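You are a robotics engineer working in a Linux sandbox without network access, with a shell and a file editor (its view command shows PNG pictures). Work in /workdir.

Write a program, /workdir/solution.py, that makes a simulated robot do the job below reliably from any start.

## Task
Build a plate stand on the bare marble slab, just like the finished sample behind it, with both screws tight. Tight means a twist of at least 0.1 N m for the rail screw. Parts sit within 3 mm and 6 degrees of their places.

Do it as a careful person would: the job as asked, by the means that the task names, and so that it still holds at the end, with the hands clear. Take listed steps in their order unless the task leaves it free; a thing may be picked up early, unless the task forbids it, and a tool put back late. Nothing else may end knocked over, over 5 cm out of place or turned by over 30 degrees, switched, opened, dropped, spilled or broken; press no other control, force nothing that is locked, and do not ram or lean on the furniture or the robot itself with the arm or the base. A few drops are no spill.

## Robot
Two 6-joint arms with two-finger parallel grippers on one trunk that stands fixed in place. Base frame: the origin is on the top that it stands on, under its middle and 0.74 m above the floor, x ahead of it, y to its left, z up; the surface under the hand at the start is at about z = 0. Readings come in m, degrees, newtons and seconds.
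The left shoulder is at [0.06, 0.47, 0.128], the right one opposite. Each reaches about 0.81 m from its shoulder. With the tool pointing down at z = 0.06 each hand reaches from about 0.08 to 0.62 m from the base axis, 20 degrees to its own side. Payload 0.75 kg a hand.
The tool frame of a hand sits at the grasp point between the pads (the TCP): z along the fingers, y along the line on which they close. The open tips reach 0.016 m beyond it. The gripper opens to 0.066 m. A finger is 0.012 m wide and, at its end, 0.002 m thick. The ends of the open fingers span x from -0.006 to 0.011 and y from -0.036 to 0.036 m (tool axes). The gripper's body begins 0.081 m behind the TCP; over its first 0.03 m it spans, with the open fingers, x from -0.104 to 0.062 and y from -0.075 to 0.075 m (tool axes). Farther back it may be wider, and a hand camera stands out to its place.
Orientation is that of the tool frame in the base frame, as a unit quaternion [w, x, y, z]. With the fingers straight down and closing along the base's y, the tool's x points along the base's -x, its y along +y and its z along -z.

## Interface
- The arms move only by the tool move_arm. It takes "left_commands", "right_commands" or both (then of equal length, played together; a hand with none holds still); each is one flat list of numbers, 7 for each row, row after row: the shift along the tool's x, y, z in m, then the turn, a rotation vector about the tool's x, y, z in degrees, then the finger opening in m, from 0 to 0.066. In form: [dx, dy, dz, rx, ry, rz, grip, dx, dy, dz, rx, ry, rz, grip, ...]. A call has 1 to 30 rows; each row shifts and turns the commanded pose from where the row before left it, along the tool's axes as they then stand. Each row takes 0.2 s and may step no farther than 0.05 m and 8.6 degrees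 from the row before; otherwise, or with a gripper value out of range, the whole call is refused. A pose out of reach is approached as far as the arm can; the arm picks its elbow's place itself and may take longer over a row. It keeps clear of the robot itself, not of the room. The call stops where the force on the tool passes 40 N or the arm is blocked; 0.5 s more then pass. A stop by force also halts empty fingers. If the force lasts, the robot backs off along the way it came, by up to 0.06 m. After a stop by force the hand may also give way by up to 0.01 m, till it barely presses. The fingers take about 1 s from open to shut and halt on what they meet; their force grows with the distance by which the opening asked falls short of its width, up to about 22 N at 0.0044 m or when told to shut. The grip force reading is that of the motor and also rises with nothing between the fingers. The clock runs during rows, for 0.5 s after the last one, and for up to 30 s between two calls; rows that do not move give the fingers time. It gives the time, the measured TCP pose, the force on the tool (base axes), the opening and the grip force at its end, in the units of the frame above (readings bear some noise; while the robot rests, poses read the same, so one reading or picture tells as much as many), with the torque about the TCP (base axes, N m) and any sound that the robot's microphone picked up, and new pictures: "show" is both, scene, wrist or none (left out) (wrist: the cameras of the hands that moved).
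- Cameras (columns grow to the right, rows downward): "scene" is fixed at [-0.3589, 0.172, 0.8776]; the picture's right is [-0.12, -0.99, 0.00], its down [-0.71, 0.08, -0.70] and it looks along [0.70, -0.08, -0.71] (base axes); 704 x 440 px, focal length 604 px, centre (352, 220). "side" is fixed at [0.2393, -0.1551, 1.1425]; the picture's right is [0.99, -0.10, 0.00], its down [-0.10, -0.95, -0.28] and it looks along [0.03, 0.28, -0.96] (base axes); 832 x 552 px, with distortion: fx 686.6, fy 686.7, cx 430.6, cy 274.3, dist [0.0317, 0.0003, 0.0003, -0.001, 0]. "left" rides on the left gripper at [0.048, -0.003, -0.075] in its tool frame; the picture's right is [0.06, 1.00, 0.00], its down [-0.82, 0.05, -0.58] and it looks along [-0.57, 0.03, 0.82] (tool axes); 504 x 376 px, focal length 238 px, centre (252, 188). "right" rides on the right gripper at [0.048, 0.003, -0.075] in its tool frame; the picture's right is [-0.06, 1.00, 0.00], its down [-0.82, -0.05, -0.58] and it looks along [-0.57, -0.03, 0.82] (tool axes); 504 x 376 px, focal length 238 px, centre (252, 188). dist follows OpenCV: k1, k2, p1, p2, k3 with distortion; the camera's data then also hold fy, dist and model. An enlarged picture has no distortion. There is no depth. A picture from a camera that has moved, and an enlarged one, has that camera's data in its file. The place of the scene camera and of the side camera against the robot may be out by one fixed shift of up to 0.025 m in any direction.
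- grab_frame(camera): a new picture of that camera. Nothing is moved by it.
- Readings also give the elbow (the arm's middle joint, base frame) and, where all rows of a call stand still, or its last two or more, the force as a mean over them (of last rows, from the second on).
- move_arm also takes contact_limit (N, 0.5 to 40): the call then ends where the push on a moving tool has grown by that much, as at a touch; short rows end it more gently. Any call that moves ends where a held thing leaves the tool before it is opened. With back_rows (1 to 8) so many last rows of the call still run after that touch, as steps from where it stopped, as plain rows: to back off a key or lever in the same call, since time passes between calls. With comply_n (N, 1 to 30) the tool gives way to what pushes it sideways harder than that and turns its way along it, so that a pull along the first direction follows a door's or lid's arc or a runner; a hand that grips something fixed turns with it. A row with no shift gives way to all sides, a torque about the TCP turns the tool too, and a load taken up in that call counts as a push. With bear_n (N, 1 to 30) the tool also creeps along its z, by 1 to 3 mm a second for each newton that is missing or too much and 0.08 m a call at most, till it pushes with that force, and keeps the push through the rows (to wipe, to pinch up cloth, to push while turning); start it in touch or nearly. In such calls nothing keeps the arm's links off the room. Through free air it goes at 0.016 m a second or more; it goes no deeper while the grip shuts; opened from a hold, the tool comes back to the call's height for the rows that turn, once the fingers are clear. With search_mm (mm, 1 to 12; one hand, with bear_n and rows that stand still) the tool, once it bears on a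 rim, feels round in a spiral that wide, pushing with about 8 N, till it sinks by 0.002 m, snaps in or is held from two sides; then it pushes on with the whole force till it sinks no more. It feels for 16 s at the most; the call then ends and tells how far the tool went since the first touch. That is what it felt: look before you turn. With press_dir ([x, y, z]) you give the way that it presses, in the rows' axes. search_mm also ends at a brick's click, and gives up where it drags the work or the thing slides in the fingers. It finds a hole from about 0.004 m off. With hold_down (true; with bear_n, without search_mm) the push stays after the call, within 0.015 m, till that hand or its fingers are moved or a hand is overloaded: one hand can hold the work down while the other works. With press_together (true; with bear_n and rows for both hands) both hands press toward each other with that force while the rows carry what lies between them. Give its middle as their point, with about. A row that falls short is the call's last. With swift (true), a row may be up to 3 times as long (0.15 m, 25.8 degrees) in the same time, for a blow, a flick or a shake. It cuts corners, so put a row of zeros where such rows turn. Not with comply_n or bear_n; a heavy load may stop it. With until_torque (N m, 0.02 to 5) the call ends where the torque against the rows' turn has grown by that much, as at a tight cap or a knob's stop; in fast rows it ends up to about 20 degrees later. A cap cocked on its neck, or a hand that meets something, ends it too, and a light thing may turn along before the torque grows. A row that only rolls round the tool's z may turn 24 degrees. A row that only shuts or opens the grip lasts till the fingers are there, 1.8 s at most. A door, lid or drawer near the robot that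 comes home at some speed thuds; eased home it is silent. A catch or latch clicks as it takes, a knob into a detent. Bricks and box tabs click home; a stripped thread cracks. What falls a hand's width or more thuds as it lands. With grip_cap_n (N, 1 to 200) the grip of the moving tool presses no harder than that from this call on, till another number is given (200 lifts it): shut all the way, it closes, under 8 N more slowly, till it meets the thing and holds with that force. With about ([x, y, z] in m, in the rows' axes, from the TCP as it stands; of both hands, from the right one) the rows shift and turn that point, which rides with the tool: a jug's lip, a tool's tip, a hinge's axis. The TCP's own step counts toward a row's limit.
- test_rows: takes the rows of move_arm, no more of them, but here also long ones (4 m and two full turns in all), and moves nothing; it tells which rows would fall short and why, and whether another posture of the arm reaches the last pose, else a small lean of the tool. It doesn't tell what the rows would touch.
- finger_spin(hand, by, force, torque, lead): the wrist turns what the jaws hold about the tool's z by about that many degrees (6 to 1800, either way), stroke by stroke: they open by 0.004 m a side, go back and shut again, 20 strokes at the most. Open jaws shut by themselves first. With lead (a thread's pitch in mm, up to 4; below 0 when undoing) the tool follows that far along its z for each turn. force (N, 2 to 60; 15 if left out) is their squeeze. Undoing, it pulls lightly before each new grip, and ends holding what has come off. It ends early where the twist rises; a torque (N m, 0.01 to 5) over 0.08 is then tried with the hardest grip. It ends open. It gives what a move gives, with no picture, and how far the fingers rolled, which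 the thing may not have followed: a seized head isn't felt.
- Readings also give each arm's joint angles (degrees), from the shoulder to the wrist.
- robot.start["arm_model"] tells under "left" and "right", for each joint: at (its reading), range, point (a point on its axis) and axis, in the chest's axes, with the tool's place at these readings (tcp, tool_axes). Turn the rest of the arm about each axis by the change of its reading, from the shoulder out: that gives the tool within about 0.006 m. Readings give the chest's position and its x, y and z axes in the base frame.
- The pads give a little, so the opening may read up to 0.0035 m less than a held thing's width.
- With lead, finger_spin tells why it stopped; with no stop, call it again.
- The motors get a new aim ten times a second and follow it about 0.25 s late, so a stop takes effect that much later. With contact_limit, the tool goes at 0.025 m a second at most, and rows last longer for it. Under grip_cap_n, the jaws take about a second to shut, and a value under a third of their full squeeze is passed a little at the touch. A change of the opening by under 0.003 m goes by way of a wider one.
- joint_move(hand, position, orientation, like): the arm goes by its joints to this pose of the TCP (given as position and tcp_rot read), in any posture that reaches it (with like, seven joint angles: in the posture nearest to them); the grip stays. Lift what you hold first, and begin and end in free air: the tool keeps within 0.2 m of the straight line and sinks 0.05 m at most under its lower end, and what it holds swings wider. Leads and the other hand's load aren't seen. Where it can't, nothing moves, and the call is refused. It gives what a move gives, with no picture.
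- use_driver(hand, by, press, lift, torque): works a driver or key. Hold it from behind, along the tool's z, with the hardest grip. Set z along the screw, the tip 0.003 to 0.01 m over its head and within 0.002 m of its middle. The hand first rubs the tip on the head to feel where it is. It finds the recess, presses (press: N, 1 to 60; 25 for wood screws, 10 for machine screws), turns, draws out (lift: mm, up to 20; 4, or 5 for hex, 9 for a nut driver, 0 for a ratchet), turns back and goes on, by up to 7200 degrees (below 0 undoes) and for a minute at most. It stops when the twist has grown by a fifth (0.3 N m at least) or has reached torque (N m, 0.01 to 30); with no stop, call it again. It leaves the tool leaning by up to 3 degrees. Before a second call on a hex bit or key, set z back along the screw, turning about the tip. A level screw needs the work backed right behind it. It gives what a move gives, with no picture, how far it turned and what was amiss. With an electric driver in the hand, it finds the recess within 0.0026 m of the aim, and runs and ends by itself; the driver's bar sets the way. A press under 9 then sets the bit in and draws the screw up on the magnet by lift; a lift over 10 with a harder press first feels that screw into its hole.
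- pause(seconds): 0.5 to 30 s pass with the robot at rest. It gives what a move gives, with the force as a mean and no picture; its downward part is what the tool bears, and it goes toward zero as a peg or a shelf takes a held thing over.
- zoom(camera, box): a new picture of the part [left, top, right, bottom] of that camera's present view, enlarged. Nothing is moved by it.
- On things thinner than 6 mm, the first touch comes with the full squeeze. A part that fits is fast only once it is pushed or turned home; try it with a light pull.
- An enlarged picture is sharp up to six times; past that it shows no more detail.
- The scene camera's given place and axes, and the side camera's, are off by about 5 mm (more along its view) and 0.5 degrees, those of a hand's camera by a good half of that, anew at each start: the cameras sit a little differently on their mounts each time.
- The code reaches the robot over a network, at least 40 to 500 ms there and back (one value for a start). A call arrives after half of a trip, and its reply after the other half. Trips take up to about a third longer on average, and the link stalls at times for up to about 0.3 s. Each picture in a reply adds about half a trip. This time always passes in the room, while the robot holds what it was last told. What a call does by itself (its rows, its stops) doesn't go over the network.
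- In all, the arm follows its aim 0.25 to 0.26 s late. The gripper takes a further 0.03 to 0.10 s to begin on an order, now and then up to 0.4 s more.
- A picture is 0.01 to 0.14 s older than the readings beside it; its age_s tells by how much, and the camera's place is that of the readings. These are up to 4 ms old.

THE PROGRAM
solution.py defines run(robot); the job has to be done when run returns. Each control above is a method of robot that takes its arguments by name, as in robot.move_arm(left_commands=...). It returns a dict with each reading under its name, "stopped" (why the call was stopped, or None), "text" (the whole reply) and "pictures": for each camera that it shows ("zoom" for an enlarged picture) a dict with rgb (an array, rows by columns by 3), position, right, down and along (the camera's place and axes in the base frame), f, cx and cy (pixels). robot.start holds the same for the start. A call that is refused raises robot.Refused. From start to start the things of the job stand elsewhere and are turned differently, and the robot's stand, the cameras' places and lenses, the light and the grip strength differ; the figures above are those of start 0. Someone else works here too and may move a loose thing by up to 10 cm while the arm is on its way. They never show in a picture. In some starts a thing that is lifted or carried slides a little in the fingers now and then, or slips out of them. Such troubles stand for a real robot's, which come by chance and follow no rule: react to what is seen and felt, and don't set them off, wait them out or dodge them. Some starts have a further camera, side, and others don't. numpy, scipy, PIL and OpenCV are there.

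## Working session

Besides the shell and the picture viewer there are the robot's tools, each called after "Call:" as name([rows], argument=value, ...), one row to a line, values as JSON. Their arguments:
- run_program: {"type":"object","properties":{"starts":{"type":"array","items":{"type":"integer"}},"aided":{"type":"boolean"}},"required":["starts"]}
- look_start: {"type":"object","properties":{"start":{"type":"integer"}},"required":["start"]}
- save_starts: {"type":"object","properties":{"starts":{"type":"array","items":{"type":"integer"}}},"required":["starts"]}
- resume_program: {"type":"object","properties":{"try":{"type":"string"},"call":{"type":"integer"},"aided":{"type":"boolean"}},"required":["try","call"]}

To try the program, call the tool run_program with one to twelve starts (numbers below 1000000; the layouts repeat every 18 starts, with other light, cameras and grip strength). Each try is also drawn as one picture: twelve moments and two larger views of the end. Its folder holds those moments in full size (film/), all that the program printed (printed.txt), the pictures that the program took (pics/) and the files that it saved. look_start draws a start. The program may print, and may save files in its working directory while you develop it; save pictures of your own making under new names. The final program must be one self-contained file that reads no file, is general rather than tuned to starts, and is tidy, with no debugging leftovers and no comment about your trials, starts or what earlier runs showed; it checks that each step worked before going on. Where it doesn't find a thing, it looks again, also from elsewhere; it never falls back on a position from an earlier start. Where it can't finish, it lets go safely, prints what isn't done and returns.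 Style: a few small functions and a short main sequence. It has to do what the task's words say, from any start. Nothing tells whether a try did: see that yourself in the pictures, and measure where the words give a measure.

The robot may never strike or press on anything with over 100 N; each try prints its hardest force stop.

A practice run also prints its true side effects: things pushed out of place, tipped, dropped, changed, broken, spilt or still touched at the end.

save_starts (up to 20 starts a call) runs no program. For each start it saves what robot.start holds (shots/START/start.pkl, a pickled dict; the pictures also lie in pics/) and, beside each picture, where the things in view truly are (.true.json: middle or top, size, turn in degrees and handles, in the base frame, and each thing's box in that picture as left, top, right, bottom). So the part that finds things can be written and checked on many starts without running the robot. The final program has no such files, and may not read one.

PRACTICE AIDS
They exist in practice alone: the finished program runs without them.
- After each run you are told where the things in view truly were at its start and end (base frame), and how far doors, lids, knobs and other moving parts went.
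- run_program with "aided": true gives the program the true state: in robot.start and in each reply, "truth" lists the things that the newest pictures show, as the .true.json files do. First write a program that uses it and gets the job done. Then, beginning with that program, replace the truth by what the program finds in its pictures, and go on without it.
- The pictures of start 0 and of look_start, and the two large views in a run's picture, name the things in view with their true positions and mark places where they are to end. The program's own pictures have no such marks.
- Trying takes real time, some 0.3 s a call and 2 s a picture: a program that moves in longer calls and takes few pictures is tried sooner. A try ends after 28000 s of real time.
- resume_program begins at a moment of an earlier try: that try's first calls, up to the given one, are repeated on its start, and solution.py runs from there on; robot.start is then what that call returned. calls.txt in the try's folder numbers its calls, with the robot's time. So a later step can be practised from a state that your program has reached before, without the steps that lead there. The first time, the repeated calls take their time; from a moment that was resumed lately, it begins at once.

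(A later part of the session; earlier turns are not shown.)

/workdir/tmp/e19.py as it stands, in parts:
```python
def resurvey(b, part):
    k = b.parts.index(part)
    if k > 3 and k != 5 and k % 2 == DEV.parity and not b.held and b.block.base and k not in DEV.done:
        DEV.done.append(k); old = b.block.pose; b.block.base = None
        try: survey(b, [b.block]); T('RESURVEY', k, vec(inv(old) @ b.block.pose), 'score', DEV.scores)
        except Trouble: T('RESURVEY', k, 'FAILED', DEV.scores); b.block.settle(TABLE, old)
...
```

Call:
run_program(starts=[49,54,55,56,58,60,61,63,64,66,68,57], aided=true)

```text
start 49: the program ran to its end; ended at 1271 s after 808 calls; force stops 0; side effects: none; picture: runs/057_start49/film.png
truly, at the start (base frame, m): beech rail middle [0.241, 0.297, 0.01], turned 104.0 degrees; short peg middle [0.061, 0.277, 0.039], turned 100.0 degrees; short peg middle [0.067, 0.241, 0.039], turned 100.0 degrees; short peg middle [0.073, 0.206, 0.039], turned 100.0 degrees; short peg middle [0.079, 0.17, 0.039], turned 100.0 degrees; short peg middle [0.085, 0.135, 0.039], turned 100.0 degrees; beech rail middle [0.369, 0.375, 0.01], turned 62.0 degrees; long peg middle [0.108, 0.285, 0.059], turned 100.0 degrees; long peg middle [0.114, 0.249, 0.059], turned 100.0 degrees; long peg middle [0.12, 0.214, 0.059], turned 100.0 degrees; long peg middle [0.126, 0.178, 0.059], turned 100.0 degrees; long peg middle [0.132, 0.143, 0.059], turned 100.0 degrees; cutlery beaker middle [0.419, 0.185, 0.043], turned 97.0 degrees; rail screw middle [0.092, 0.095, 0.022], turned 100.0 degrees; rail screw middle [0.139, 0.103, 0.022], turned 100.0 degrees; filter bowl middle [0.26, -0.428, 0.08], turned -90.0 degrees
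truly, at the end (base frame, m): beech rail middle [0.292, 0.03, 0.028], turned 90.0 degrees; short peg middle [0.207, -0.046, 0.056], turned 117.0 degrees; short peg middle [0.207, -0.008, 0.056], turned 120.0 degrees; short peg middle [0.207, 0.03, 0.056], turned 119.0 degrees; short peg middle [0.207, 0.068, 0.056], turned 105.0 degrees; short peg middle [0.208, 0.106, 0.055], turned 104.0 degrees; beech rail middle [0.207, 0.03, 0.028], turned -90.0 degrees; long peg middle [0.292, -0.046, 0.076], turned 132.0 degrees; long peg middle [0.292, -0.007, 0.076], turned 105.0 degrees; long peg middle [0.291, 0.03, 0.076], turned 106.0 degrees; long peg middle [0.291, 0.068, 0.076], turned 104.0 degrees; long peg middle [0.292, 0.106, 0.075], turned 106.0 degrees; cutlery beaker middle [0.25, -0.121, 0.061], turned 49.0 degrees; rail screw middle [0.207, 0.134, 0.026], turned 66.0 degrees; rail screw middle [0.291, 0.135, 0.026], turned -79.0 degrees; filter bowl middle [0.26, -0.428, 0.08], turned -90.0 degrees
That did not work: the beaker is not where it was
!38 b1 r1 r1 s1 w8 s1 w8 + T + T p2 p1 p1 p2 p2 p4 p1 p1 p1 p2 | 808 calls 1828 s

start 54: the program ran to its end; ended at 1674 s after 910 calls; force stops 0; side effects: none; picture: runs/057_start54/film.png
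truly, at the start (base frame, m): beech rail middle [0.41, 0.314, 0.01], turned 90.0 degrees; short peg middle [0.198, 0.403, 0.039], turned 104.0 degrees; short peg middle [0.207, 0.368, 0.039], turned 104.0 degrees; short peg middle [0.216, 0.333, 0.039], turned 104.0 degrees; short peg middle [0.224, 0.298, 0.039], turned 104.0 degrees; short peg middle [0.233, 0.264, 0.039], turned 104.0 degrees; beech rail middle [0.556, 0.374, 0.01], turned -83.0 degrees; long peg middle [0.245, 0.415, 0.059], turned 104.0 degrees; long peg middle [0.254, 0.38, 0.059], turned 104.0 degrees; long peg middle [0.262, 0.345, 0.059], turned 104.0 degrees; long peg middle [0.271, 0.31, 0.059], turned 104.0 degrees; long peg middle [0.28, 0.275, 0.059], turned 104.0 degrees; cutlery beaker middle [0.487, 0.129, 0.043], turned -62.0 degrees; rail screw middle [0.243, 0.225, 0.022], turned 104.0 degrees; rail screw middle [0.289, 0.236, 0.022], turned 104.0 degrees; filter bowl middle [0.36, -0.428, 0.08], turned -90.0 degrees
truly, at the end (base frame, m): beech rail middle [0.303, 0.031, 0.028], turned 91.0 degrees; short peg middle [0.305, -0.045, 0.056], turned 108.0 degrees; short peg middle [0.304, -0.007, 0.056], turned 91.0 degrees; short peg middle [0.303, 0.031, 0.056], turned 106.0 degrees; short peg middle [0.302, 0.069, 0.056], turned 92.0 degrees; short peg middle [0.301, 0.107, 0.055], turned 92.0 degrees; beech rail middle [0.388, 0.033, 0.028], turned -89.0 degrees; long peg middle [0.389, -0.043, 0.076], turned 112.0 degrees; long peg middle [0.388, -0.005, 0.075], turned 92.0 degrees; long peg middle [0.388, 0.033, 0.075], turned 94.0 degrees; long peg middle [0.387, 0.071, 0.075], turned 92.0 degrees; long peg middle [0.387, 0.109, 0.075], turned 74.0 degrees; cutlery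 beaker middle [0.349, -0.119, 0.061], turned -76.0 degrees; rail screw middle [0.301, 0.135, 0.026], turned 38.0 degrees; rail screw middle [0.385, 0.137, 0.026], turned 155.0 degrees; filter bowl middle [0.36, -0.428, 0.08], turned -90.0 degrees
That did not work: the fingers met something beside the peg
b2 r4 r2 s1 w9 s1 w8 + T + T p4 p2 !621 p2 p1 p4 p4 p1 p1 p1 p1 | 910 calls 2142 s

start 55: the program ran to its end; ended at 840 s after 535 calls; force stops 0; side effects: none; picture: runs/057_start55/film.png
truly, at the start (base frame, m): beech rail middle [0.41, 0.288, 0.01], turned -79.0 degrees; short peg middle [0.29, 0.451, 0.039], turned 79.0 degrees; short peg middle [0.283, 0.416, 0.039], turned 79.0 degrees; short peg middle [0.276, 0.381, 0.039], turned 79.0 degrees; short peg middle [0.269, 0.346, 0.039], turned 79.0 degrees; short peg middle [0.262, 0.31, 0.039], turned 79.0 degrees; beech rail middle [0.561, 0.346, 0.01], turned -100.0 degrees; long peg middle [0.337, 0.442, 0.059], turned 79.0 degrees; long peg middle [0.33, 0.407, 0.059], turned 79.0 degrees; long peg middle [0.323, 0.371, 0.059], turned 79.0 degrees; long peg middle [0.316, 0.336, 0.059], turned 79.0 degrees; long peg middle [0.309, 0.301, 0.059], turned 79.0 degrees; cutlery beaker middle [0.512, 0.102, 0.043], turned -29.0 degrees; rail screw middle [0.254, 0.271, 0.022], turned 79.0 degrees; rail screw middle [0.301, 0.262, 0.022], turned 79.0 degrees; filter bowl middle [0.36, -0.428, 0.08], turned -90.0 degrees
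truly, at the end (base frame, m): beech rail middle [0.3, 0.03, 0.028], turned -88.0 degrees; short peg middle [0.29, 0.452, 0.039], turned 78.0 degrees; short peg middle [0.283, 0.417, 0.039], turned 78.0 degrees; short peg middle [0.276, 0.382, 0.039], turned 78.0 degrees; short peg middle [0.268, 0.347, 0.039], turned 78.0 degrees; short peg middle [0.261, 0.311, 0.039], turned 78.0 degrees; beech rail middle [0.385, 0.034, 0.028], turned 92.0 degrees; long peg middle [0.337, 0.443, 0.059], turned 78.0 degrees; long peg middle [0.33, 0.407, 0.059], turned 78.0 degrees; long peg middle [0.323, 0.372, 0.059], turned 78.0 degrees; long peg middle [0.315, 0.337, 0.059], turned 78.0 degrees; long peg middle [0.308, 0.302, 0.059], turned 78.0 degrees; cutlery beaker middle [0.349, -0.119, 0.061], turned -41.0 degrees; rail screw middle [0.296, 0.134, 0.026], turned 68.0 degrees; rail screw middle [0.379, 0.138, 0.026], turned -120.0 degrees; filter bowl middle [0.36, -0.428, 0.08], turned -90.0 degrees
That did not work: the rail is not where it was
That did not work: the slab was not found
That did not work: the slab was not found
That did not work: the slab was not found
That did not work: the slab was not found
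That did not work: the slab was not found
Stopped (giving up). Not done: placing a peg, placing a peg, placing a peg, placing a peg, placing a peg, placing a peg, placing a peg, placing a peg, placing a peg, placing a peg, tightening a screw
b1 r1 r1 s1 w8 s1 w8 + T !447 | 535 calls 1203 s

start 56: the program ran to its end; ended at 1409 s after 867 calls; force stops 0; side effects: none; picture: runs/057_start56/film.png
truly, at the start (base frame, m): beech rail middle [0.082, 0.241, 0.01], turned -112.0 degrees; short peg middle [0.299, 0.454, 0.039], turned 87.0 degrees; short peg middle [0.298, 0.418, 0.039], turned 87.0 degrees; short peg middle [0.296, 0.382, 0.039], turned 87.0 degrees; short peg middle [0.294, 0.346, 0.039], turned 87.0 degrees; short peg middle [0.292, 0.31, 0.039], turned 87.0 degrees; beech rail middle [0.464, 0.287, 0.01], turned -106.0 degrees; long peg middle [0.347, 0.451, 0.059], turned 87.0 degrees; long peg middle [0.345, 0.416, 0.059], turned 87.0 degrees; long peg middle [0.344, 0.38, 0.059], turned 87.0 degrees; long peg middle [0.342, 0.344, 0.059], turned 87.0 degrees; long peg middle [0.34, 0.308, 0.059], turned 87.0 degrees; cutlery beaker middle [0.491, 0.096, 0.043], turned 83.0 degrees; rail screw middle [0.29, 0.27, 0.022], turned 87.0 degrees; rail screw middle [0.338, 0.268, 0.022], turned 87.0 degrees; filter bowl middle [0.36, -0.428, 0.08], turned -90.0 degrees
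truly, at the end (base frame, m): beech rail middle [0.391, 0.03, 0.028], turned -90.0 degrees; short peg middle [0.307, -0.046, 0.056], turned 106.0 degrees; short peg middle [0.307, -0.008, 0.056], turned 91.0 degrees; short peg middle [0.307, 0.03, 0.056], turned 92.0 degrees; short peg middle [0.307, 0.068, 0.055], turned 90.0 degrees; short peg middle [0.307, 0.106, 0.055], turned 46.0 degrees; beech rail middle [0.307, 0.03, 0.028], turned -90.0 degrees; long peg middle [0.392, -0.045, 0.076], turned 113.0 degrees; long peg middle [0.392, -0.007, 0.076], turned 93.0 degrees; long peg middle [0.391, 0.03, 0.076], turned 75.0 degrees; long peg middle [0.391, 0.069, 0.076], turned 92.0 degrees; long peg middle [0.391, 0.106, 0.075], turned 48.0 degrees; cutlery beaker middle [0.35, -0.121, 0.061], turned 69.0 degrees; rail screw middle [0.306, 0.134, 0.026], turned 16.0 degrees; rail screw middle [0.39, 0.135, 0.026], turned -108.0 degrees; filter bowl middle [0.36, -0.428, 0.08], turned -90.0 degrees
That did not work: stopped in row 2 (left hand): the held thing left the tool; the commanded pose is now the measured one
b1 r7 r1 s1 w8 s1 w8 !359 + T + T p1 p7 p1 p1 p4 p2 p2 p4 p2 p1 | 867 calls 1985 s

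start 58: the program ran to its end; ended at 1748 s after 1177 calls; force stops 0; side effects: none; picture: runs/057_start58/film.png
truly, at the start (base frame, m): beech rail middle [0.39, 0.305, 0.01], turned -90.0 degrees; short peg middle [0.283, 0.45, 0.039], turned 91.0 degrees; short peg middle [0.283, 0.414, 0.039], turned 91.0 degrees; short peg middle [0.284, 0.378, 0.039], turned 91.0 degrees; short peg middle [0.285, 0.342, 0.039], turned 91.0 degrees; short peg middle [0.286, 0.306, 0.039], turned 91.0 degrees; beech rail middle [0.515, 0.365, 0.01], turned 116.0 degrees; long peg middle [0.331, 0.452, 0.059], turned 91.0 degrees; long peg middle [0.331, 0.416, 0.059], turned 91.0 degrees; long peg middle [0.332, 0.38, 0.059], turned 91.0 degrees; long peg middle [0.333, 0.344, 0.059], turned 91.0 degrees; long peg middle [0.334, 0.308, 0.059], turned 91.0 degrees; cutlery beaker middle [0.491, 0.203, 0.043], turned 139.0 degrees; rail screw middle [0.287, 0.266, 0.022], turned 91.0 degrees; rail screw middle [0.335, 0.268, 0.022], turned 91.0 degrees; filter bowl middle [0.36, -0.428, 0.08], turned -90.0 degrees
truly, at the end (base frame, m): beech rail middle [0.306, 0.03, 0.028], turned 90.0 degrees; short peg middle [0.307, -0.046, 0.056], turned 107.0 degrees; short peg middle [0.306, -0.008, 0.056], turned 91.0 degrees; short peg middle [0.306, 0.03, 0.056], turned 91.0 degrees; short peg middle [0.306, 0.068, 0.056], turned 106.0 degrees; short peg middle [0.306, 0.106, 0.055], turned 77.0 degrees; beech rail middle [0.39, 0.031, 0.028], turned 91.0 degrees; long peg middle [0.391, -0.045, 0.076], turned 111.0 degrees; long peg middle [0.391, -0.007, 0.076], turned 90.0 degrees; long peg middle [0.39, 0.031, 0.076], turned 91.0 degrees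; long peg middle [0.39, 0.069, 0.076], turned 90.0 degrees; long peg middle [0.39, 0.107, 0.075], turned 47.0 degrees; cutlery beaker middle [0.349, -0.12, 0.061], turned 108.0 degrees; rail screw middle [0.304, 0.135, 0.026], turned 24.0 degrees; rail screw middle [0.388, 0.136, 0.026], turned -108.0 degrees; filter bowl middle [0.36, -0.428, 0.08], turned -90.0 degrees
That did not work: the tip of the screwdriver is not seen
That did not work: the tip of the screwdriver is not seen
b4 r1 r1 s1 w8 s1 w8 !391 !521 + + T + T p4 p2 p1 p1 p2 p7 p2 p2 p2 p1 | 1177 calls 2421 s

start 60: the program ran to its end; ended at 1495 s after 779 calls; force stops 0; side effects: none; picture: runs/057_start60/film.png
truly, at the start (base frame, m): beech rail middle [0.236, 0.393, 0.01], turned 64.0 degrees; short peg middle [0.415, 0.39, 0.039], turned 65.0 degrees; short peg middle [0.399, 0.358, 0.039], turned 65.0 degrees; short peg middle [0.384, 0.325, 0.039], turned 65.0 degrees; short peg middle [0.369, 0.293, 0.039], turned 65.0 degrees; short peg middle [0.354, 0.26, 0.039], turned 65.0 degrees; beech rail middle [0.539, 0.296, 0.01], turned -85.0 degrees; long peg middle [0.458, 0.37, 0.059], turned 65.0 degrees; long peg middle [0.443, 0.337, 0.059], turned 65.0 degrees; long peg middle [0.428, 0.305, 0.059], turned 65.0 degrees; long peg middle [0.412, 0.272, 0.059], turned 65.0 degrees; long peg middle [0.397, 0.24, 0.059], turned 65.0 degrees; cutlery beaker middle [0.483, 0.119, 0.043], turned -61.0 degrees; rail screw middle [0.337, 0.224, 0.022], turned 65.0 degrees; rail screw middle [0.38, 0.203, 0.022], turned 65.0 degrees; bare marble slab middle [0.35, 0.0, 0.016], turned -90.0 degrees
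truly, at the end (base frame, m): beech rail middle [0.392, 0.03, 0.028], turned -90.0 degrees; short peg middle [0.307, -0.046, 0.056], turned -45.0 degrees; short peg middle [0.307, -0.008, 0.056], turned -46.0 degrees; short peg middle [0.308, 0.03, 0.056], turned -46.0 degrees; short peg middle [0.307, 0.068, 0.056], turned 90.0 degrees; short peg middle [0.308, 0.105, 0.055], turned 31.0 degrees; beech rail middle [0.308, 0.03, 0.028], turned -90.0 degrees; long peg middle [0.392, -0.046, 0.076], turned 117.0 degrees; long peg middle [0.392, -0.008, 0.076], turned -61.0 degrees; long peg middle [0.392, 0.03, 0.076], turned 90.0 degrees; long peg middle [0.392, 0.068, 0.075], turned 90.0 degrees; long peg middle [0.392, 0.106, 0.075], turned 31.0 degrees; cutlery beaker middle [0.35, -0.121, 0.061], turned -75.0 degrees; rail screw middle [0.307, 0.134, 0.026], turned 20.0 degrees; rail screw middle [0.391, 0.134, 0.026], turned -116.0 degrees; filter bowl middle [0.36, -0.428, 0.08], turned -90.0 degrees
b1 r2 r1 s1 w8 s1 w8 + T + T p1 p4 p1 p1 p1 p1 p1 p1 p2 p1 | 779 calls 1912 s

start 61: the program ran to its end; ended at 1528 s after 773 calls; force stops 0; side effects: none; picture: runs/057_start61/film.png
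truly, at the start (base frame, m): beech rail middle [0.524, 0.302, 0.01], turned 107.0 degrees; short peg middle [0.266, 0.426, 0.039], turned 88.0 degrees; short peg middle [0.265, 0.39, 0.039], turned 88.0 degrees; short peg middle [0.263, 0.354, 0.039], turned 88.0 degrees; short peg middle [0.262, 0.318, 0.039], turned 88.0 degrees; short peg middle [0.26, 0.282, 0.039], turned 88.0 degrees; beech rail middle [0.404, 0.311, 0.01], turned -83.0 degrees; long peg middle [0.314, 0.424, 0.059], turned 88.0 degrees; long peg middle [0.313, 0.388, 0.059], turned 88.0 degrees; long peg middle [0.311, 0.353, 0.059], turned 88.0 degrees; long peg middle [0.31, 0.317, 0.059], turned 88.0 degrees; long peg middle [0.308, 0.281, 0.059], turned 88.0 degrees; cutlery beaker middle [0.545, 0.123, 0.043], turned 69.0 degrees; rail screw middle [0.259, 0.243, 0.022], turned 88.0 degrees; rail screw middle [0.307, 0.241, 0.022], turned 88.0 degrees; filter bowl middle [0.36, -0.428, 0.08], turned -90.0 degrees
truly, at the end (base frame, m): beech rail middle [0.388, 0.032, 0.028], turned 91.0 degrees; short peg middle [0.305, -0.046, 0.056], turned 107.0 degrees; short peg middle [0.305, -0.008, 0.056], turned 91.0 degrees; short peg middle [0.304, 0.03, 0.056], turned 91.0 degrees; short peg middle [0.304, 0.068, 0.056], turned 91.0 degrees; short peg middle [0.303, 0.106, 0.055], turned 61.0 degrees; beech rail middle [0.304, 0.03, 0.028], turned -89.0 degrees; long peg middle [0.389, -0.044, 0.076], turned 113.0 degrees; long peg middle [0.388, -0.006, 0.075], turned 91.0 degrees; long peg middle [0.388, 0.032, 0.075], turned 91.0 degrees; long peg middle [0.387, 0.07, 0.075], turned 91.0 degrees; long peg middle [0.386, 0.108, 0.075], turned 46.0 degrees; cutlery beaker middle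 [0.35, -0.12, 0.061], turned 40.0 degrees; rail screw middle [0.302, 0.134, 0.026], turned 25.0 degrees; rail screw middle [0.386, 0.136, 0.026], turned -150.0 degrees; filter bowl middle [0.36, -0.428, 0.08], turned -90.0 degrees
That did not work: stopped in row 15 (left hand): the held thing left the tool; the commanded pose is now the measured one
b1 r1 r1 s1 !174 w3 s1 w8 + T + T p2 p2 p1 p1 p1 p3 p1 p1 p1 p1 | 773 calls 2001 s

start 63: the program ran to its end; ended at 1371 s after 915 calls; force stops 0; side effects: none; picture: runs/057_start63/film.png
truly, at the start (base frame, m): beech rail middle [0.312, 0.397, 0.01], turned -97.0 degrees; short peg middle [0.075, 0.361, 0.039], turned 91.0 degrees; short peg middle [0.075, 0.325, 0.039], turned 91.0 degrees; short peg middle [0.075, 0.289, 0.039], turned 91.0 degrees; short peg middle [0.076, 0.253, 0.039], turned 91.0 degrees; short peg middle [0.076, 0.217, 0.039], turned 91.0 degrees; beech rail middle [0.402, 0.431, 0.01], turned -92.0 degrees; long peg middle [0.123, 0.361, 0.059], turned 91.0 degrees; long peg middle [0.123, 0.325, 0.059], turned 91.0 degrees; long peg middle [0.123, 0.289, 0.059], turned 91.0 degrees; long peg middle [0.124, 0.253, 0.059], turned 91.0 degrees; long peg middle [0.124, 0.217, 0.059], turned 91.0 degrees; cutlery beaker middle [0.389, 0.232, 0.043], turned -122.0 degrees; rail screw middle [0.077, 0.177, 0.022], turned 91.0 degrees; rail screw middle [0.125, 0.177, 0.022], turned 91.0 degrees; filter bowl middle [0.26, -0.482, 0.08], turned -88.0 degrees
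truly, at the end (base frame, m): beech rail middle [0.209, 0.081, 0.028], turned -90.0 degrees; short peg middle [0.208, 0.005, 0.056], turned 103.0 degrees; short peg middle [0.208, 0.043, 0.056], turned 104.0 degrees; short peg middle [0.208, 0.081, 0.056], turned 105.0 degrees; short peg middle [0.209, 0.118, 0.055], turned 101.0 degrees; short peg middle [0.209, 0.157, 0.055], turned 101.0 degrees; beech rail middle [0.293, 0.08, 0.028], turned -90.0 degrees; long peg middle [0.292, 0.005, 0.076], turned 105.0 degrees; long peg middle [0.293, 0.042, 0.076], turned 105.0 degrees; long peg middle [0.293, 0.081, 0.076], turned 104.0 degrees; long peg middle [0.293, 0.119, 0.075], turned 104.0 degrees; long peg middle [0.293, 0.157, 0.075], turned 92.0 degrees; cutlery beaker middle [0.25, -0.071, 0.061], turned -166.0 degrees; rail screw middle [0.209, 0.185, 0.026], turned 57.0 degrees; rail screw middle [0.293, 0.185, 0.026], turned -97.0 degrees; filter bowl middle [0.26, -0.482, 0.08], turned -88.0 degrees
b1 r2 r1 s1 w8 s1 w8 + T + T p1 p1 p1 p1 p1 p3 p1 p4 p4 p1 | 915 calls 1922 s

start 64: the program ran to its end; ended at 1223 s after 745 calls; force stops 0; side effects: none; picture: runs/057_start64/film.png
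truly, at the start (base frame, m): beech rail middle [0.163, 0.13, 0.01], turned -60.0 degrees; short peg middle [0.271, 0.4, 0.039], turned 90.0 degrees; short peg middle [0.271, 0.364, 0.039], turned 90.0 degrees; short peg middle [0.271, 0.328, 0.039], turned 90.0 degrees; short peg middle [0.271, 0.292, 0.039], turned 90.0 degrees; short peg middle [0.271, 0.256, 0.039], turned 90.0 degrees; beech rail middle [0.531, 0.31, 0.01], turned -92.0 degrees; long peg middle [0.319, 0.4, 0.059], turned 90.0 degrees; long peg middle [0.319, 0.364, 0.059], turned 90.0 degrees; long peg middle [0.319, 0.328, 0.059], turned 90.0 degrees; long peg middle [0.319, 0.292, 0.059], turned 90.0 degrees; long peg middle [0.319, 0.256, 0.059], turned 90.0 degrees; cutlery beaker middle [0.414, 0.271, 0.043], turned 158.0 degrees; rail screw middle [0.271, 0.216, 0.022], turned 90.0 degrees; rail screw middle [0.319, 0.216, 0.022], turned 90.0 degrees; bare marble slab middle [0.35, 0.0, 0.016], turned -90.0 degrees
truly, at the end (base frame, m): beech rail middle [0.306, 0.03, 0.028], turned -90.0 degrees; short peg middle [0.307, -0.046, 0.056], turned 107.0 degrees; short peg middle [0.307, -0.008, 0.056], turned 90.0 degrees; short peg middle [0.306, 0.03, 0.056], turned 91.0 degrees; short peg middle [0.306, 0.068, 0.056], turned 90.0 degrees; short peg middle [0.306, 0.106, 0.055], turned 76.0 degrees; beech rail middle [0.391, 0.03, 0.028], turned -90.0 degrees; long peg middle [0.391, -0.045, 0.076], turned 126.0 degrees; long peg middle [0.391, -0.008, 0.076], turned 92.0 degrees; long peg middle [0.391, 0.03, 0.076], turned 91.0 degrees; long peg middle [0.391, 0.068, 0.076], turned 92.0 degrees; long peg middle [0.39, 0.106, 0.075], turned 62.0 degrees; cutlery beaker middle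 [0.35, -0.122, 0.061], turned -158.0 degrees; rail screw middle [0.306, 0.134, 0.026], turned 23.0 degrees; rail screw middle [0.39, 0.135, 0.026], turned -113.0 degrees; filter bowl middle [0.36, -0.428, 0.08], turned -90.0 degrees
b1 r1 r1 s1 w8 s1 w8 + T + T p1 p1 p1 p2 p1 p4 p1 p1 p1 p1 | 745 calls 1655 s

start 66: the program ran to its end; ended at 1324 s after 733 calls; force stops 0; side effects: none; picture: runs/057_start66/film.png
truly, at the start (base frame, m): beech rail middle [0.483, 0.345, 0.01], turned 42.0 degrees; short peg middle [0.251, 0.384, 0.039], turned 101.0 degrees; short peg middle [0.258, 0.349, 0.039], turned 101.0 degrees; short peg middle [0.265, 0.313, 0.039], turned 101.0 degrees; short peg middle [0.272, 0.278, 0.039], turned 101.0 degrees; short peg middle [0.278, 0.243, 0.039], turned 101.0 degrees; beech rail middle [0.129, 0.123, 0.01], turned 79.0 degrees; long peg middle [0.298, 0.393, 0.059], turned 101.0 degrees; long peg middle [0.305, 0.358, 0.059], turned 101.0 degrees; long peg middle [0.312, 0.322, 0.059], turned 101.0 degrees; long peg middle [0.319, 0.287, 0.059], turned 101.0 degrees; long peg middle [0.325, 0.252, 0.059], turned 101.0 degrees; cutlery beaker middle [0.531, 0.118, 0.043], turned 162.0 degrees; rail screw middle [0.286, 0.203, 0.022], turned 101.0 degrees; rail screw middle [0.333, 0.212, 0.022], turned 101.0 degrees; filter bowl middle [0.36, -0.428, 0.08], turned -90.0 degrees
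truly, at the end (base frame, m): beech rail middle [0.392, 0.03, 0.028], turned -90.0 degrees; short peg middle [0.251, 0.386, 0.039], turned 101.0 degrees; short peg middle [0.257, 0.35, 0.039], turned 101.0 degrees; short peg middle [0.264, 0.315, 0.039], turned 101.0 degrees; short peg middle [0.27, 0.28, 0.039], turned 101.0 degrees; short peg middle [0.277, 0.244, 0.039], turned 101.0 degrees; beech rail middle [0.308, 0.029, 0.028], turned 90.0 degrees; long peg middle [0.298, 0.395, 0.059], turned 101.0 degrees; long peg middle [0.304, 0.359, 0.059], turned 101.0 degrees; long peg middle [0.311, 0.324, 0.059], turned 101.0 degrees; long peg middle [0.318, 0.288, 0.059], turned 101.0 degrees; long peg middle [0.324, 0.253, 0.059], turned 101.0 degrees; cutlery beaker middle [0.35, -0.122, 0.061], turned 148.0 degrees; rail screw middle [0.308, 0.134, 0.026], turned 67.0 degrees; rail screw middle [0.392, 0.134, 0.026], turned -70.0 degrees; filter bowl middle [0.36, -0.428, 0.08], turned -90.0 degrees
That did not work: the beaker is not where it was
That did not work: stopped in row 1 (left hand): the held thing left the tool; the commanded pose is now the measured one
That did not work: the hand can't get a straight grip on the screwdriver
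That did not work: the hand can't get a straight grip on the screwdriver
That did not work: the hand can't get a straight grip on the screwdriver
That did not work: the hand can't get a straight grip on the screwdriver
That did not work: the hand can't get a straight grip on the screwdriver
Stopped (giving up). Not done: placing a peg, placing a peg, placing a peg, placing a peg, placing a peg, placing a peg, placing a peg, placing a peg, placing a peg, placing a peg, tightening a screw, tightening a screw
!31 b1 r4 r2 s1 w8 s1 w8 !396 !459 !526 !593 !660 !727 | 733 calls 1591 s

start 68: the program ran to its end; ended at 1129 s after 663 calls; force stops 0; side effects: none; picture: runs/057_start68/film.png
truly, at the start (base frame, m): beech rail middle [0.35, 0.306, 0.01], turned -90.0 degrees; short peg middle [0.217, 0.412, 0.039], turned 100.0 degrees; short peg middle [0.223, 0.376, 0.039], turned 100.0 degrees; short peg middle [0.229, 0.341, 0.039], turned 100.0 degrees; short peg middle [0.235, 0.305, 0.039], turned 100.0 degrees; short peg middle [0.241, 0.27, 0.039], turned 100.0 degrees; beech rail middle [0.462, 0.376, 0.01], turned 75.0 degrees; long peg middle [0.265, 0.42, 0.059], turned 100.0 degrees; long peg middle [0.271, 0.384, 0.059], turned 100.0 degrees; long peg middle [0.277, 0.349, 0.059], turned 100.0 degrees; long peg middle [0.283, 0.313, 0.059], turned 100.0 degrees; long peg middle [0.289, 0.278, 0.059], turned 100.0 degrees; cutlery beaker middle [0.483, 0.117, 0.043], turned -61.0 degrees; rail screw middle [0.248, 0.23, 0.022], turned 100.0 degrees; rail screw middle [0.295, 0.238, 0.022], turned 100.0 degrees; bare marble slab middle [0.35, 0.0, 0.016], turned -90.0 degrees
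truly, at the end (base frame, m): beech rail middle [0.392, 0.03, 0.028], turned 90.0 degrees; short peg middle [0.217, 0.413, 0.039], turned 99.0 degrees; short peg middle [0.223, 0.378, 0.039], turned 99.0 degrees; short peg middle [0.229, 0.342, 0.039], turned 99.0 degrees; short peg middle [0.235, 0.307, 0.039], turned 99.0 degrees; short peg middle [0.24, 0.271, 0.039], turned 99.0 degrees; beech rail middle [0.308, 0.03, 0.028], turned -90.0 degrees; long peg middle [0.265, 0.421, 0.059], turned 99.0 degrees; long peg middle [0.27, 0.386, 0.059], turned 99.0 degrees; long peg middle [0.276, 0.35, 0.059], turned 99.0 degrees; long peg middle [0.282, 0.314, 0.059], turned 99.0 degrees; long peg middle [0.288, 0.279, 0.059], turned 99.0 degrees; cutlery beaker middle [0.35, -0.12, 0.061], turned -74.0 degrees; rail screw middle [0.308, 0.134, 0.026], turned 71.0 degrees; rail screw middle [0.392, 0.134, 0.026], turned -70.0 degrees; filter bowl middle [0.36, -0.428, 0.08], turned -90.0 degrees
That did not work: the hand can't get a straight grip on the screwdriver
That did not work: the hand can't get a straight grip on the screwdriver
That did not work: the hand can't get a straight grip on the screwdriver
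That did not work: the fingers missed the screwdriver
That did not work: the hand can't get a straight grip on the screwdriver
That did not work: the fingers missed the screwdriver
Stopped (giving up). Not done: placing a peg, placing a peg, placing a peg, placing a peg, placing a peg, placing a peg, placing a peg, placing a peg, placing a peg, placing a peg, tightening a screw, tightening a screw
b1 r4 r1 s1 w8 s1 w8 !395 !464 !531 !550 !617 !657 | 663 calls 1378 s

start 57: the program ran to its end; ended at 1373 s after 796 calls; force stops 0; side effects: none; picture: runs/057_start57/film.png
truly, at the start (base frame, m): beech rail middle [0.369, 0.336, 0.01], turned -80.0 degrees; short peg middle [0.222, 0.416, 0.039], turned 68.0 degrees; short peg middle [0.209, 0.383, 0.039], turned 68.0 degrees; short peg middle [0.195, 0.349, 0.039], turned 68.0 degrees; short peg middle [0.182, 0.316, 0.039], turned 68.0 degrees; short peg middle [0.169, 0.282, 0.039], turned 68.0 degrees; beech rail middle [0.501, 0.375, 0.01], turned -70.0 degrees; long peg middle [0.267, 0.398, 0.059], turned 68.0 degrees; long peg middle [0.253, 0.365, 0.059], turned 68.0 degrees; long peg middle [0.24, 0.331, 0.059], turned 68.0 degrees; long peg middle [0.227, 0.298, 0.059], turned 68.0 degrees; long peg middle [0.213, 0.265, 0.059], turned 68.0 degrees; cutlery beaker middle [0.537, 0.137, 0.043], turned 82.0 degrees; rail screw middle [0.154, 0.245, 0.022], turned 68.0 degrees; rail screw middle [0.199, 0.227, 0.022], turned 68.0 degrees; filter bowl middle [0.36, -0.428, 0.08], turned -90.0 degrees
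truly, at the end (base frame, m): beech rail middle [0.391, 0.031, 0.028], turned -89.0 degrees; short peg middle [0.307, -0.046, 0.056], turned 105.0 degrees; short peg middle [0.307, -0.008, 0.056], turned 91.0 degrees; short peg middle [0.307, 0.03, 0.056], turned 90.0 degrees; short peg middle [0.306, 0.068, 0.056], turned 90.0 degrees; short peg middle [0.306, 0.106, 0.055], turned 61.0 degrees; beech rail middle [0.306, 0.03, 0.028], turned -89.0 degrees; long peg middle [0.391, -0.045, 0.076], turned 128.0 degrees; long peg middle [0.391, -0.007, 0.076], turned 91.0 degrees; long peg middle [0.391, 0.03, 0.076], turned 92.0 degrees; long peg middle [0.39, 0.069, 0.075], turned 91.0 degrees; long peg middle [0.39, 0.107, 0.075], turned 46.0 degrees; cutlery beaker middle [0.35, -0.12, 0.061], turned 54.0 degrees; rail screw middle [0.306, 0.134, 0.026], turned 29.0 degrees; rail screw middle [0.39, 0.135, 0.026], turned -112.0 degrees; filter bowl middle [0.36, -0.428, 0.08], turned -90.0 degrees
b1 r1 r3 s1 w8 s1 w8 + T + T p2 p1 p1 p1 p1 p1 p2 p1 p1 p1 | 796 calls 1835 s
```

```bash
cd /workdir; grep -h RESURVEY runs/057*/trace.txt | cut -c1-110 | awk '{printf "%s | ", $0}' | sed 's/  */ /g; s/RESURVEY//g; s/score//g' | cut -c1-3000; echo; echo; awk '$1>=325 && $1<=470' runs/057_start55/trace.txt | grep -v "zoom\|tip scores" | cut -c1-150 | awk '/push tip/{n++; if(n%3)next} {print}' | head -90
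```

```text
240  4 [-0.4 1.5 -1. -0.3 0.1 0. ]  ['0.81', '0.34', '0.23'] | 527  6 [-0.5 -1.2 -0.6 -0.1 0.2 -0.1]  ['0.87', '0.22', '0.21'] | 585  8 [ 0.2 0.5 -0.7 -0.1 0. 0.1]  ['0.88', '0.27', '0.23'] | 646  10 [-0.4 0.9 -0.6 -0. 0. 0.1]  ['0.46', '0.29', '0.27'] | 722  12 [-0.8 2.5 -0.6 0. 0.1 -0.2]  ['0.64', '0.36', '0.28'] | 777  14 [ 0.1 2.5 -1.1 -0.1 0.1 -0.1]  ['0.62', '0.40', '0.33'] | 283  4 [ 0.1 0.7 -0.8 -0.1 -0.1 -0.1]  ['0.83', '0.33', '0.32'] | 573  6 [-4.4 -0.5 -1.2 0.2 0.2 1.7]  ['0.86', '0.24', '0.19'] | 675  8 [-0.8 -0.5 -0.5 -0.1 -0. 0.6]  ['0.86', '0.26', '0.22'] | 748  10 [ 0.9 -1. -0.6 0. 0. 0.1]  ['0.84', '0.40', '0.35'] | 832  12 [-0.4 -0.2 -0.8 -0.1 0.3 0.3]  ['0.85', '0.38', '0.18'] | 886  14 [-0.6 -0.1 -1.1 -0.2 0.2 -0.3]  ['0.91', '0.54', '0.37'] | 598  7 [-2.3 -0.1 -1.5 -0. 0.2 0.6]  ['0.82', '0.25', '0.20'] | 650  9 [-1.8 0.2 -1.3 -0.2 0.1 -0.3]  ['0.82', '0.31', '0.29'] | 736  11 [-2.9 -1.8 -1.1 -0. 0.1 1.3]  ['0.86', '0.30', '0.26'] | 813  13 [-1.8 -0.2 -1.4 -0.1 0.2 0.3]  ['0.88', '0.34', '0.30'] | 231  4 [-0.3 -0.3 -1. -0. -0. -0. ]  ['0.70', '0.36', '0.27'] | 533  6 [ 1. -1.3 -1.1 0.1 0.1 -0.5]  ['0.67', '0.35', '0.18'] | 588  8 [-0.4 -1. -0.8 -0. -0. 0. ]  ['0.68', '0.33', '0.15'] | 643  10 [ 0.3 -1.8 -0.6 -0.1 -0. -0.3]  ['0.75', '0.38', '0.32'] | 712  12 [ 0.9 -1.4 -0.8 -0. -0.1 -0.4]  ['0.86', '0.33', '0.26'] | 767  14 [-0.9 -0.9 -0.7 -0.1 -0. -0.4]  ['0.85', '0.51', '0.36'] | 228  4 [-1.3 1. -1.2 0. -0. -0.1]  ['0.68', '0.45', '0.30'] | 832  6 [-2.9 -0.5 -1.1 0.1 -0. 0.9]  ['0.64', '0.32', '0.22'] | 897  8 [-2.8 0.2 -0.9 0. 0. 0.8]  ['0.67', '0.31', '0.21'] | 959  10 [-1. 0.8 -1.2 0.1 0.2 -0.4]  ['0.82', '0.40', '0.39'] | 1080  12 [-4.5 1. -1.2 0.1 0.1 1.5]  ['0.86', '0.32', '0.28'] | 1151  14 [-2.2 0.4 -1.4 -0.1 0.1 -0.5]  ['0.86',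 '0.39', '0.36'] | 226  4 [-1.7 0.3 -1.6 -0.2 0.2 -0.2]  ['0.73', '0.29', '0.29'] | 503  6 [-1.6 -1.7 -0.9 -0.1 0. 0.6]  ['0.78', '0.31', '0.21'] | 578  8 [-3.1 -1.2 -0.8 -0. 0.1 0.5]  ['0.80', '0.23', '0.20'] | 630  10 [-0.7 -0.6 -1.1 -0.2 0. -0.7]  ['0.83', '0.36', '0.35'] | 689  12 [-0.4 -0.8 -0.9 -0.1 -0.2 -0. ]  ['0.88', '0.32', '0.30'] | 756  14 [-1.2 -0.3 -1.1 -0.1 0. -0.4]  ['0.91', '0.46', '0.41'] | 549  7 [-2. -0.1 -0.9 -0. 0.1 0.9]  ['0.76', '0.29', '0.22'] | 599  9 [ 0.2 -0.7 -1.3 -0. -0.1 -0. ]  ['0.76', '0.31', '0.23'] | 676  11 [-2.1 -0.1 -1.1 0.2 0.1 1.1]  ['0.91', '0.38', '0.33'] | 729  13 [-2.2 -0.1 -1.1 -0.1 0.2 0.4]  ['0.90', '0.39', '0.35'] | 560  7 [-0.5 0.1 -0.9 -0.2 -0. 0.2]  ['0.48', '0.13', '0.08'] | 612  9 [-0.6 0.9 -1. -0.1 0. 0. ]  ['0.64', '0.15', '0.12'] | 776  11 [-0.5 2. -1.2 -0. 0.1 -0. ]  ['0.72', '0.32', '0.27'] | 856  13 [-0.2 1.9 -1.3 -0.2 -0. -0. ]  ['0.72', '0.31', '0.24'] | 512  7 [-1.6 -0.6 -0.9 -0. 0. 0.3]  ['0.76', '0.20', '0.19'] | 577  9 [ 0.3 -0.9 -1.4 -0.1 0. -0. ]  ['0.75', '0.27', '0.23'] | 643  11 [-0.3 -0.1 -0.9 0.2 0.1 0. ]  ['0.84', '0.39', '0.32'] | 701  13 [ 0.1 -0.4 -1.3 -0. 0. -0.2]  ['0.86', '0.37', '0.33'] | 236  4 [ 0.3 1. -0.8 -0.


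332 survey screwdriver [519.8   5.6  -6.4]
333    grip [0] spin 0 q [ 34.3  57.3  46.8  44.8  60.6 -79.6]
336    refit screwdriver #0 129 0.57 [-0.4  0.6  0.6 -0.1 -0.  -0.1]
338    refit screwdriver #0 114 0.59 [-0.2 -0.9  0.5 -0.3 -0.  -0. ]
343    holding op 32.4 33.2
343 === swing_upright
349 === drive
359    tip [ -3.5  15.  167.2] true [228.  80.] z[ 48. 256.] tilt 86 yaw -1.0
362    refit rail #0 60 0.88 [ 0.9  0.4  0.1  0.   0.  -0.1]
366    touch -0.3 aside -15.0 miss [ 0.6 -1.   0. ] true [390. 133.] z[10. 42.] tilt 0 yaw -15.0
377    tip [ -3.   14.5 166.9] true [230.  80.] z[ 48. 256.] tilt 85 yaw -1.0
377    gauged [ -3.   14.5 166.9]
381    refit rail #0 50 0.83 [-0.2 -0.2  0.2  0.  -0.  -0. ]
383    touch 2.7 aside 0 miss [ 0.1 -0.8  0. ] true [390. 133.] z[10. 42.] tilt 0 yaw -15.0
386      push tip [-0.8 -0.4 -1. ] z 39.7 q5 125 Mz 0.03 op 31.6
389      push tip [-1.1 -0.2 -1.5] z 39.3 q5 110 Mz 0.01 op 31.6
392      push tip [-0.9 -0.  -0.9] z 39.9 q5 95 Mz 0.04 op 31.6
395      push tip [-0.7  0.1 -0.8] z 40.0 q5 81 Mz 0.0 op 31.6
398      push tip [-0.9  0.1 -0.7] z 40.0 q5 66 Mz -0.01 op 31.6
401      push tip [-0.7  0.3 -0.9] z 39.9 q5 51 Mz 0.01 op 31.6
404      push tip [-1.1  0.2 -0.8] z 40.0 q5 37 Mz 0.0 op 31.6
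407      push tip [-0.4 -0.  -0.8] z 40.0 q5 22 Mz 0.0 op 31.6
410      push tip [-0.5  0.2 -1.5] z 39.2 q5 7 Mz -0.01 op 31.6
413      push tip [-0.4  0.1 -1.6] z 39.1 q5 -8 Mz 0.0 op 31.6
416      push tip [-0.5 -0.1 -1.8] z 38.9 q5 -23 Mz 0.02 op 31.6
419      push tip [ 0.3  1.8 -2. ] z 38.8 q5 -39 Mz 0.03 op 31.6
422      push tip [ 0.7  1.2 -1.8] z 38.9 q5 -53 Mz 0.19 op 31.6
425      push tip [ 1.   0.7 -1.8] z 38.9 q5 -68 Mz 0.24 op 31.6
428      push tip [ 1.2  0.7 -1.7] z 39.0 q5 -83 Mz 0.39 op 31.6
429 === drive
444    tip [-15.5  21.2 166.9] true [229.  36.] z[ 47. 255.] tilt 84 yaw -26.0
447 TROUBLE in refit : the rail is not where it was
```

```bash
cd /workdir; for s in 66 68; do echo "== $s"; grep -E "calibrated" runs/057_start$s/trace.txt; awk '$1>=315 && $1<=540' runs/057_start$s/trace.txt | grep -E "survey|grip|rest|TROUBLE|===|holding" | cut -c1-130 | head -44; done
```

```text
== 66
19 calibrated [0.  0.4 0.2 1.4 1.2 1. ] [341.8  -3.    0.    0.    0.   -0.3] misfit 0.58 n 9
337 === take_driver
342 survey screwdriver [531.6 -31.7 -16.2]
343    grip [0] spin 20 q [ 38.   61.2  39.2  39.7  54.2 -64.7]
353    holding op 33.5 32.1
353    rest [-10.8  -6.9   0.    0.   -0.   12. ] slid -3.6
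363 survey screwdriver [508.7 -37.1 -13. ]
364    grip [0] spin 10 q [ 38.8  60.6  40.3  41.9  57.7 -70.6]
374    holding op 33.9 33.3
374    rest [-11.   -5.8   0.    0.   -0.   12. ] slid -2.5
384 survey screwdriver [509.3 -36.7 -12.8]
385    grip [0] spin 10 q [ 38.7  60.5  40.6  41.8  57.4 -70.5]
395    holding op 33.9 0.0
395    rest [-10.9  -6.4   0.    0.   -0.   12. ] slid -3.1
396 TROUBLE in follow : stopped in row 1 (left hand): the held thing left the tool; the commanded pose is now the measured one
400 === take_driver
401    grip [0] spin 10 q [ 38.5  59.4  42.6  42.3  56.8 -71.3]
412    holding op 33.5 32.7
412    rest [-11.   -5.6   0.    0.   -0.   12. ] slid -2.4
422 survey screwdriver [509.9 -34.1 -11.9]
423    grip [0] spin 10 q [ 38.6  59.4  42.6  42.1  56.2 -70.6]
433    holding op 33.1 32.9
433    rest [-11.   -5.8   0.    0.   -0.   12. ] slid -2.6
443 survey screwdriver [509.1 -34.5 -11.8]
444    grip [0] spin 10 q [ 38.7  59.3  43.   42.1  55.9 -70.6]
454    holding op 33.5 33.4
454    rest [-11.   -5.8   0.    0.   -0.   12. ] slid -2.5
459 TROUBLE in take_driver : the hand can't get a straight grip on the screwdriver
463 === take_driver
468 survey screwdriver [510.  -35.6 -11.8]
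469    grip [0] spin 10 q [ 38.8  59.7  42.1  41.9  56.2 -70.2]
479    holding op 34.3 33.0
479    rest [-11.  -6.   0.   0.  -0.  12.] slid -2.7
489 survey screwdriver [508.6 -36.4 -14.5]
490    grip [0] spin 10 q [ 38.5  61.5  38.5  41.9  59.4 -71.3]
500    holding op 33.5 31.0
500    rest [-11.   -5.8   0.    0.   -0.   12. ] slid -2.6
510 survey screwdriver [508.9 -34.8 -11.9]
511    grip [0] spin 10 q [ 38.8  59.3  42.9  42.1  56.  -70.6]
521    holding op 34.3 32.7
521    rest [-11.1  -5.5   0.    0.   -0.   12. ] slid -2.2
526 TROUBLE in take_driver : the hand can't get a straight grip on the screwdriver
530 === take_driver
535 survey screwdriver [508.5 -37.3 -13.7]
536    grip [0] spin 10 q [ 38.7  61.1  39.3  41.8  58.5 -70.8]
== 68
20 calibrated [ 0.   0.1 -0.  -4.2 -0.1  0.1] [360.9  10.1   0.    0.    0.    1.4] misfit 0.60 n 9
332 === take_driver
337 survey screwdriver [543.9  -6.3 -27. ]
338    grip [0] spin 30 q [ 35.2  59.8  41.9  41.5  55.5 -69.1]
348    holding op 33.8 18.6
348    rest [-15.    1.4   0.    0.    0.   16. ] slid -4.1
358 survey screwdriver [518.5   4.3 -18.8]
359    grip [0] spin 10 q [ 34.2  59.   43.5  44.5  63.5 -80.3]
369    holding op 34.6 20.1
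369    rest [-15.6   3.6   0.    0.    0.   16. ] slid -1.8
379 survey screwdriver [517.9   5.1 -20.1]
380    grip [0] spin 10 q [ 34.1  59.7  42.1  44.5  65.  -80.9]
390    holding op 34.2 20.3
390    rest [-15.5   3.2   0.    0.    0.   16. ] slid -2.2
395 TROUBLE in take_driver : the hand can't get a straight grip on the screwdriver
399 === take_driver
405 survey screwdriver [518.4   5.2 -19.6]
406    grip [0] spin 10 q [ 34.1  59.4  42.7  44.5  64.4 -80.7]
416    holding op 34.2 18.5
416    rest [-15.3   2.4   0.    0.    0.   16. ] slid -3.0
426 survey screwdriver [518.8   4.3 -19.1]
427    grip [0] spin 10 q [ 34.2  59.2  43.   44.5  63.9 -80.3]
437    holding op 34.9 20.0
437    rest [-15.4   2.7   0.    0.    0.   16. ] slid -2.8
448 survey screwdriver [518.1   4.5 -20.1]
449    grip [0] spin 10 q [ 34.1  59.8  42.   44.4  65.  -80.7]
459    holding op 34.2 20.2
459    rest [-15.1   1.8   0.    0.    0.   16. ] slid -3.7
464 TROUBLE in take_driver : the hand can't get a straight grip on the screwdriver
468 === take_driver
473 survey screwdriver [517.3   3.6 -19.9]
474    grip [0] spin 10 q [ 34.2  59.6  42.3  44.5  64.7 -80.6]
484    holding op 34.2 19.9
484    rest [-15.4   2.9   0.    0.    0.   16. ] slid -2.6
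494 survey screwdriver [517.4   4.4 -19.6]
495    grip [0] spin 10 q [ 34.2  59.3  43.   44.5  64.3 -80.7]
505    holding op 34.2 18.2
505    rest [-15.2   2.2   0.    0.    0.   16. ] slid -3.3
515 survey screwdriver [519.3   3.3 -19.4]
516    grip [0] spin 10 q [ 34.2  59.9  41.8  44.3  64.5 -80.1]
526    holding op 33.8 19.9
526    rest [-15.2   2.2   0.    0.    0.   16. ] slid -3.3
531 TROUBLE in take_driver : the hand can't get a straight grip on the screwdriver
535 === take_driver
540 survey screwdriver [517.4   4.2 -19.5]
```

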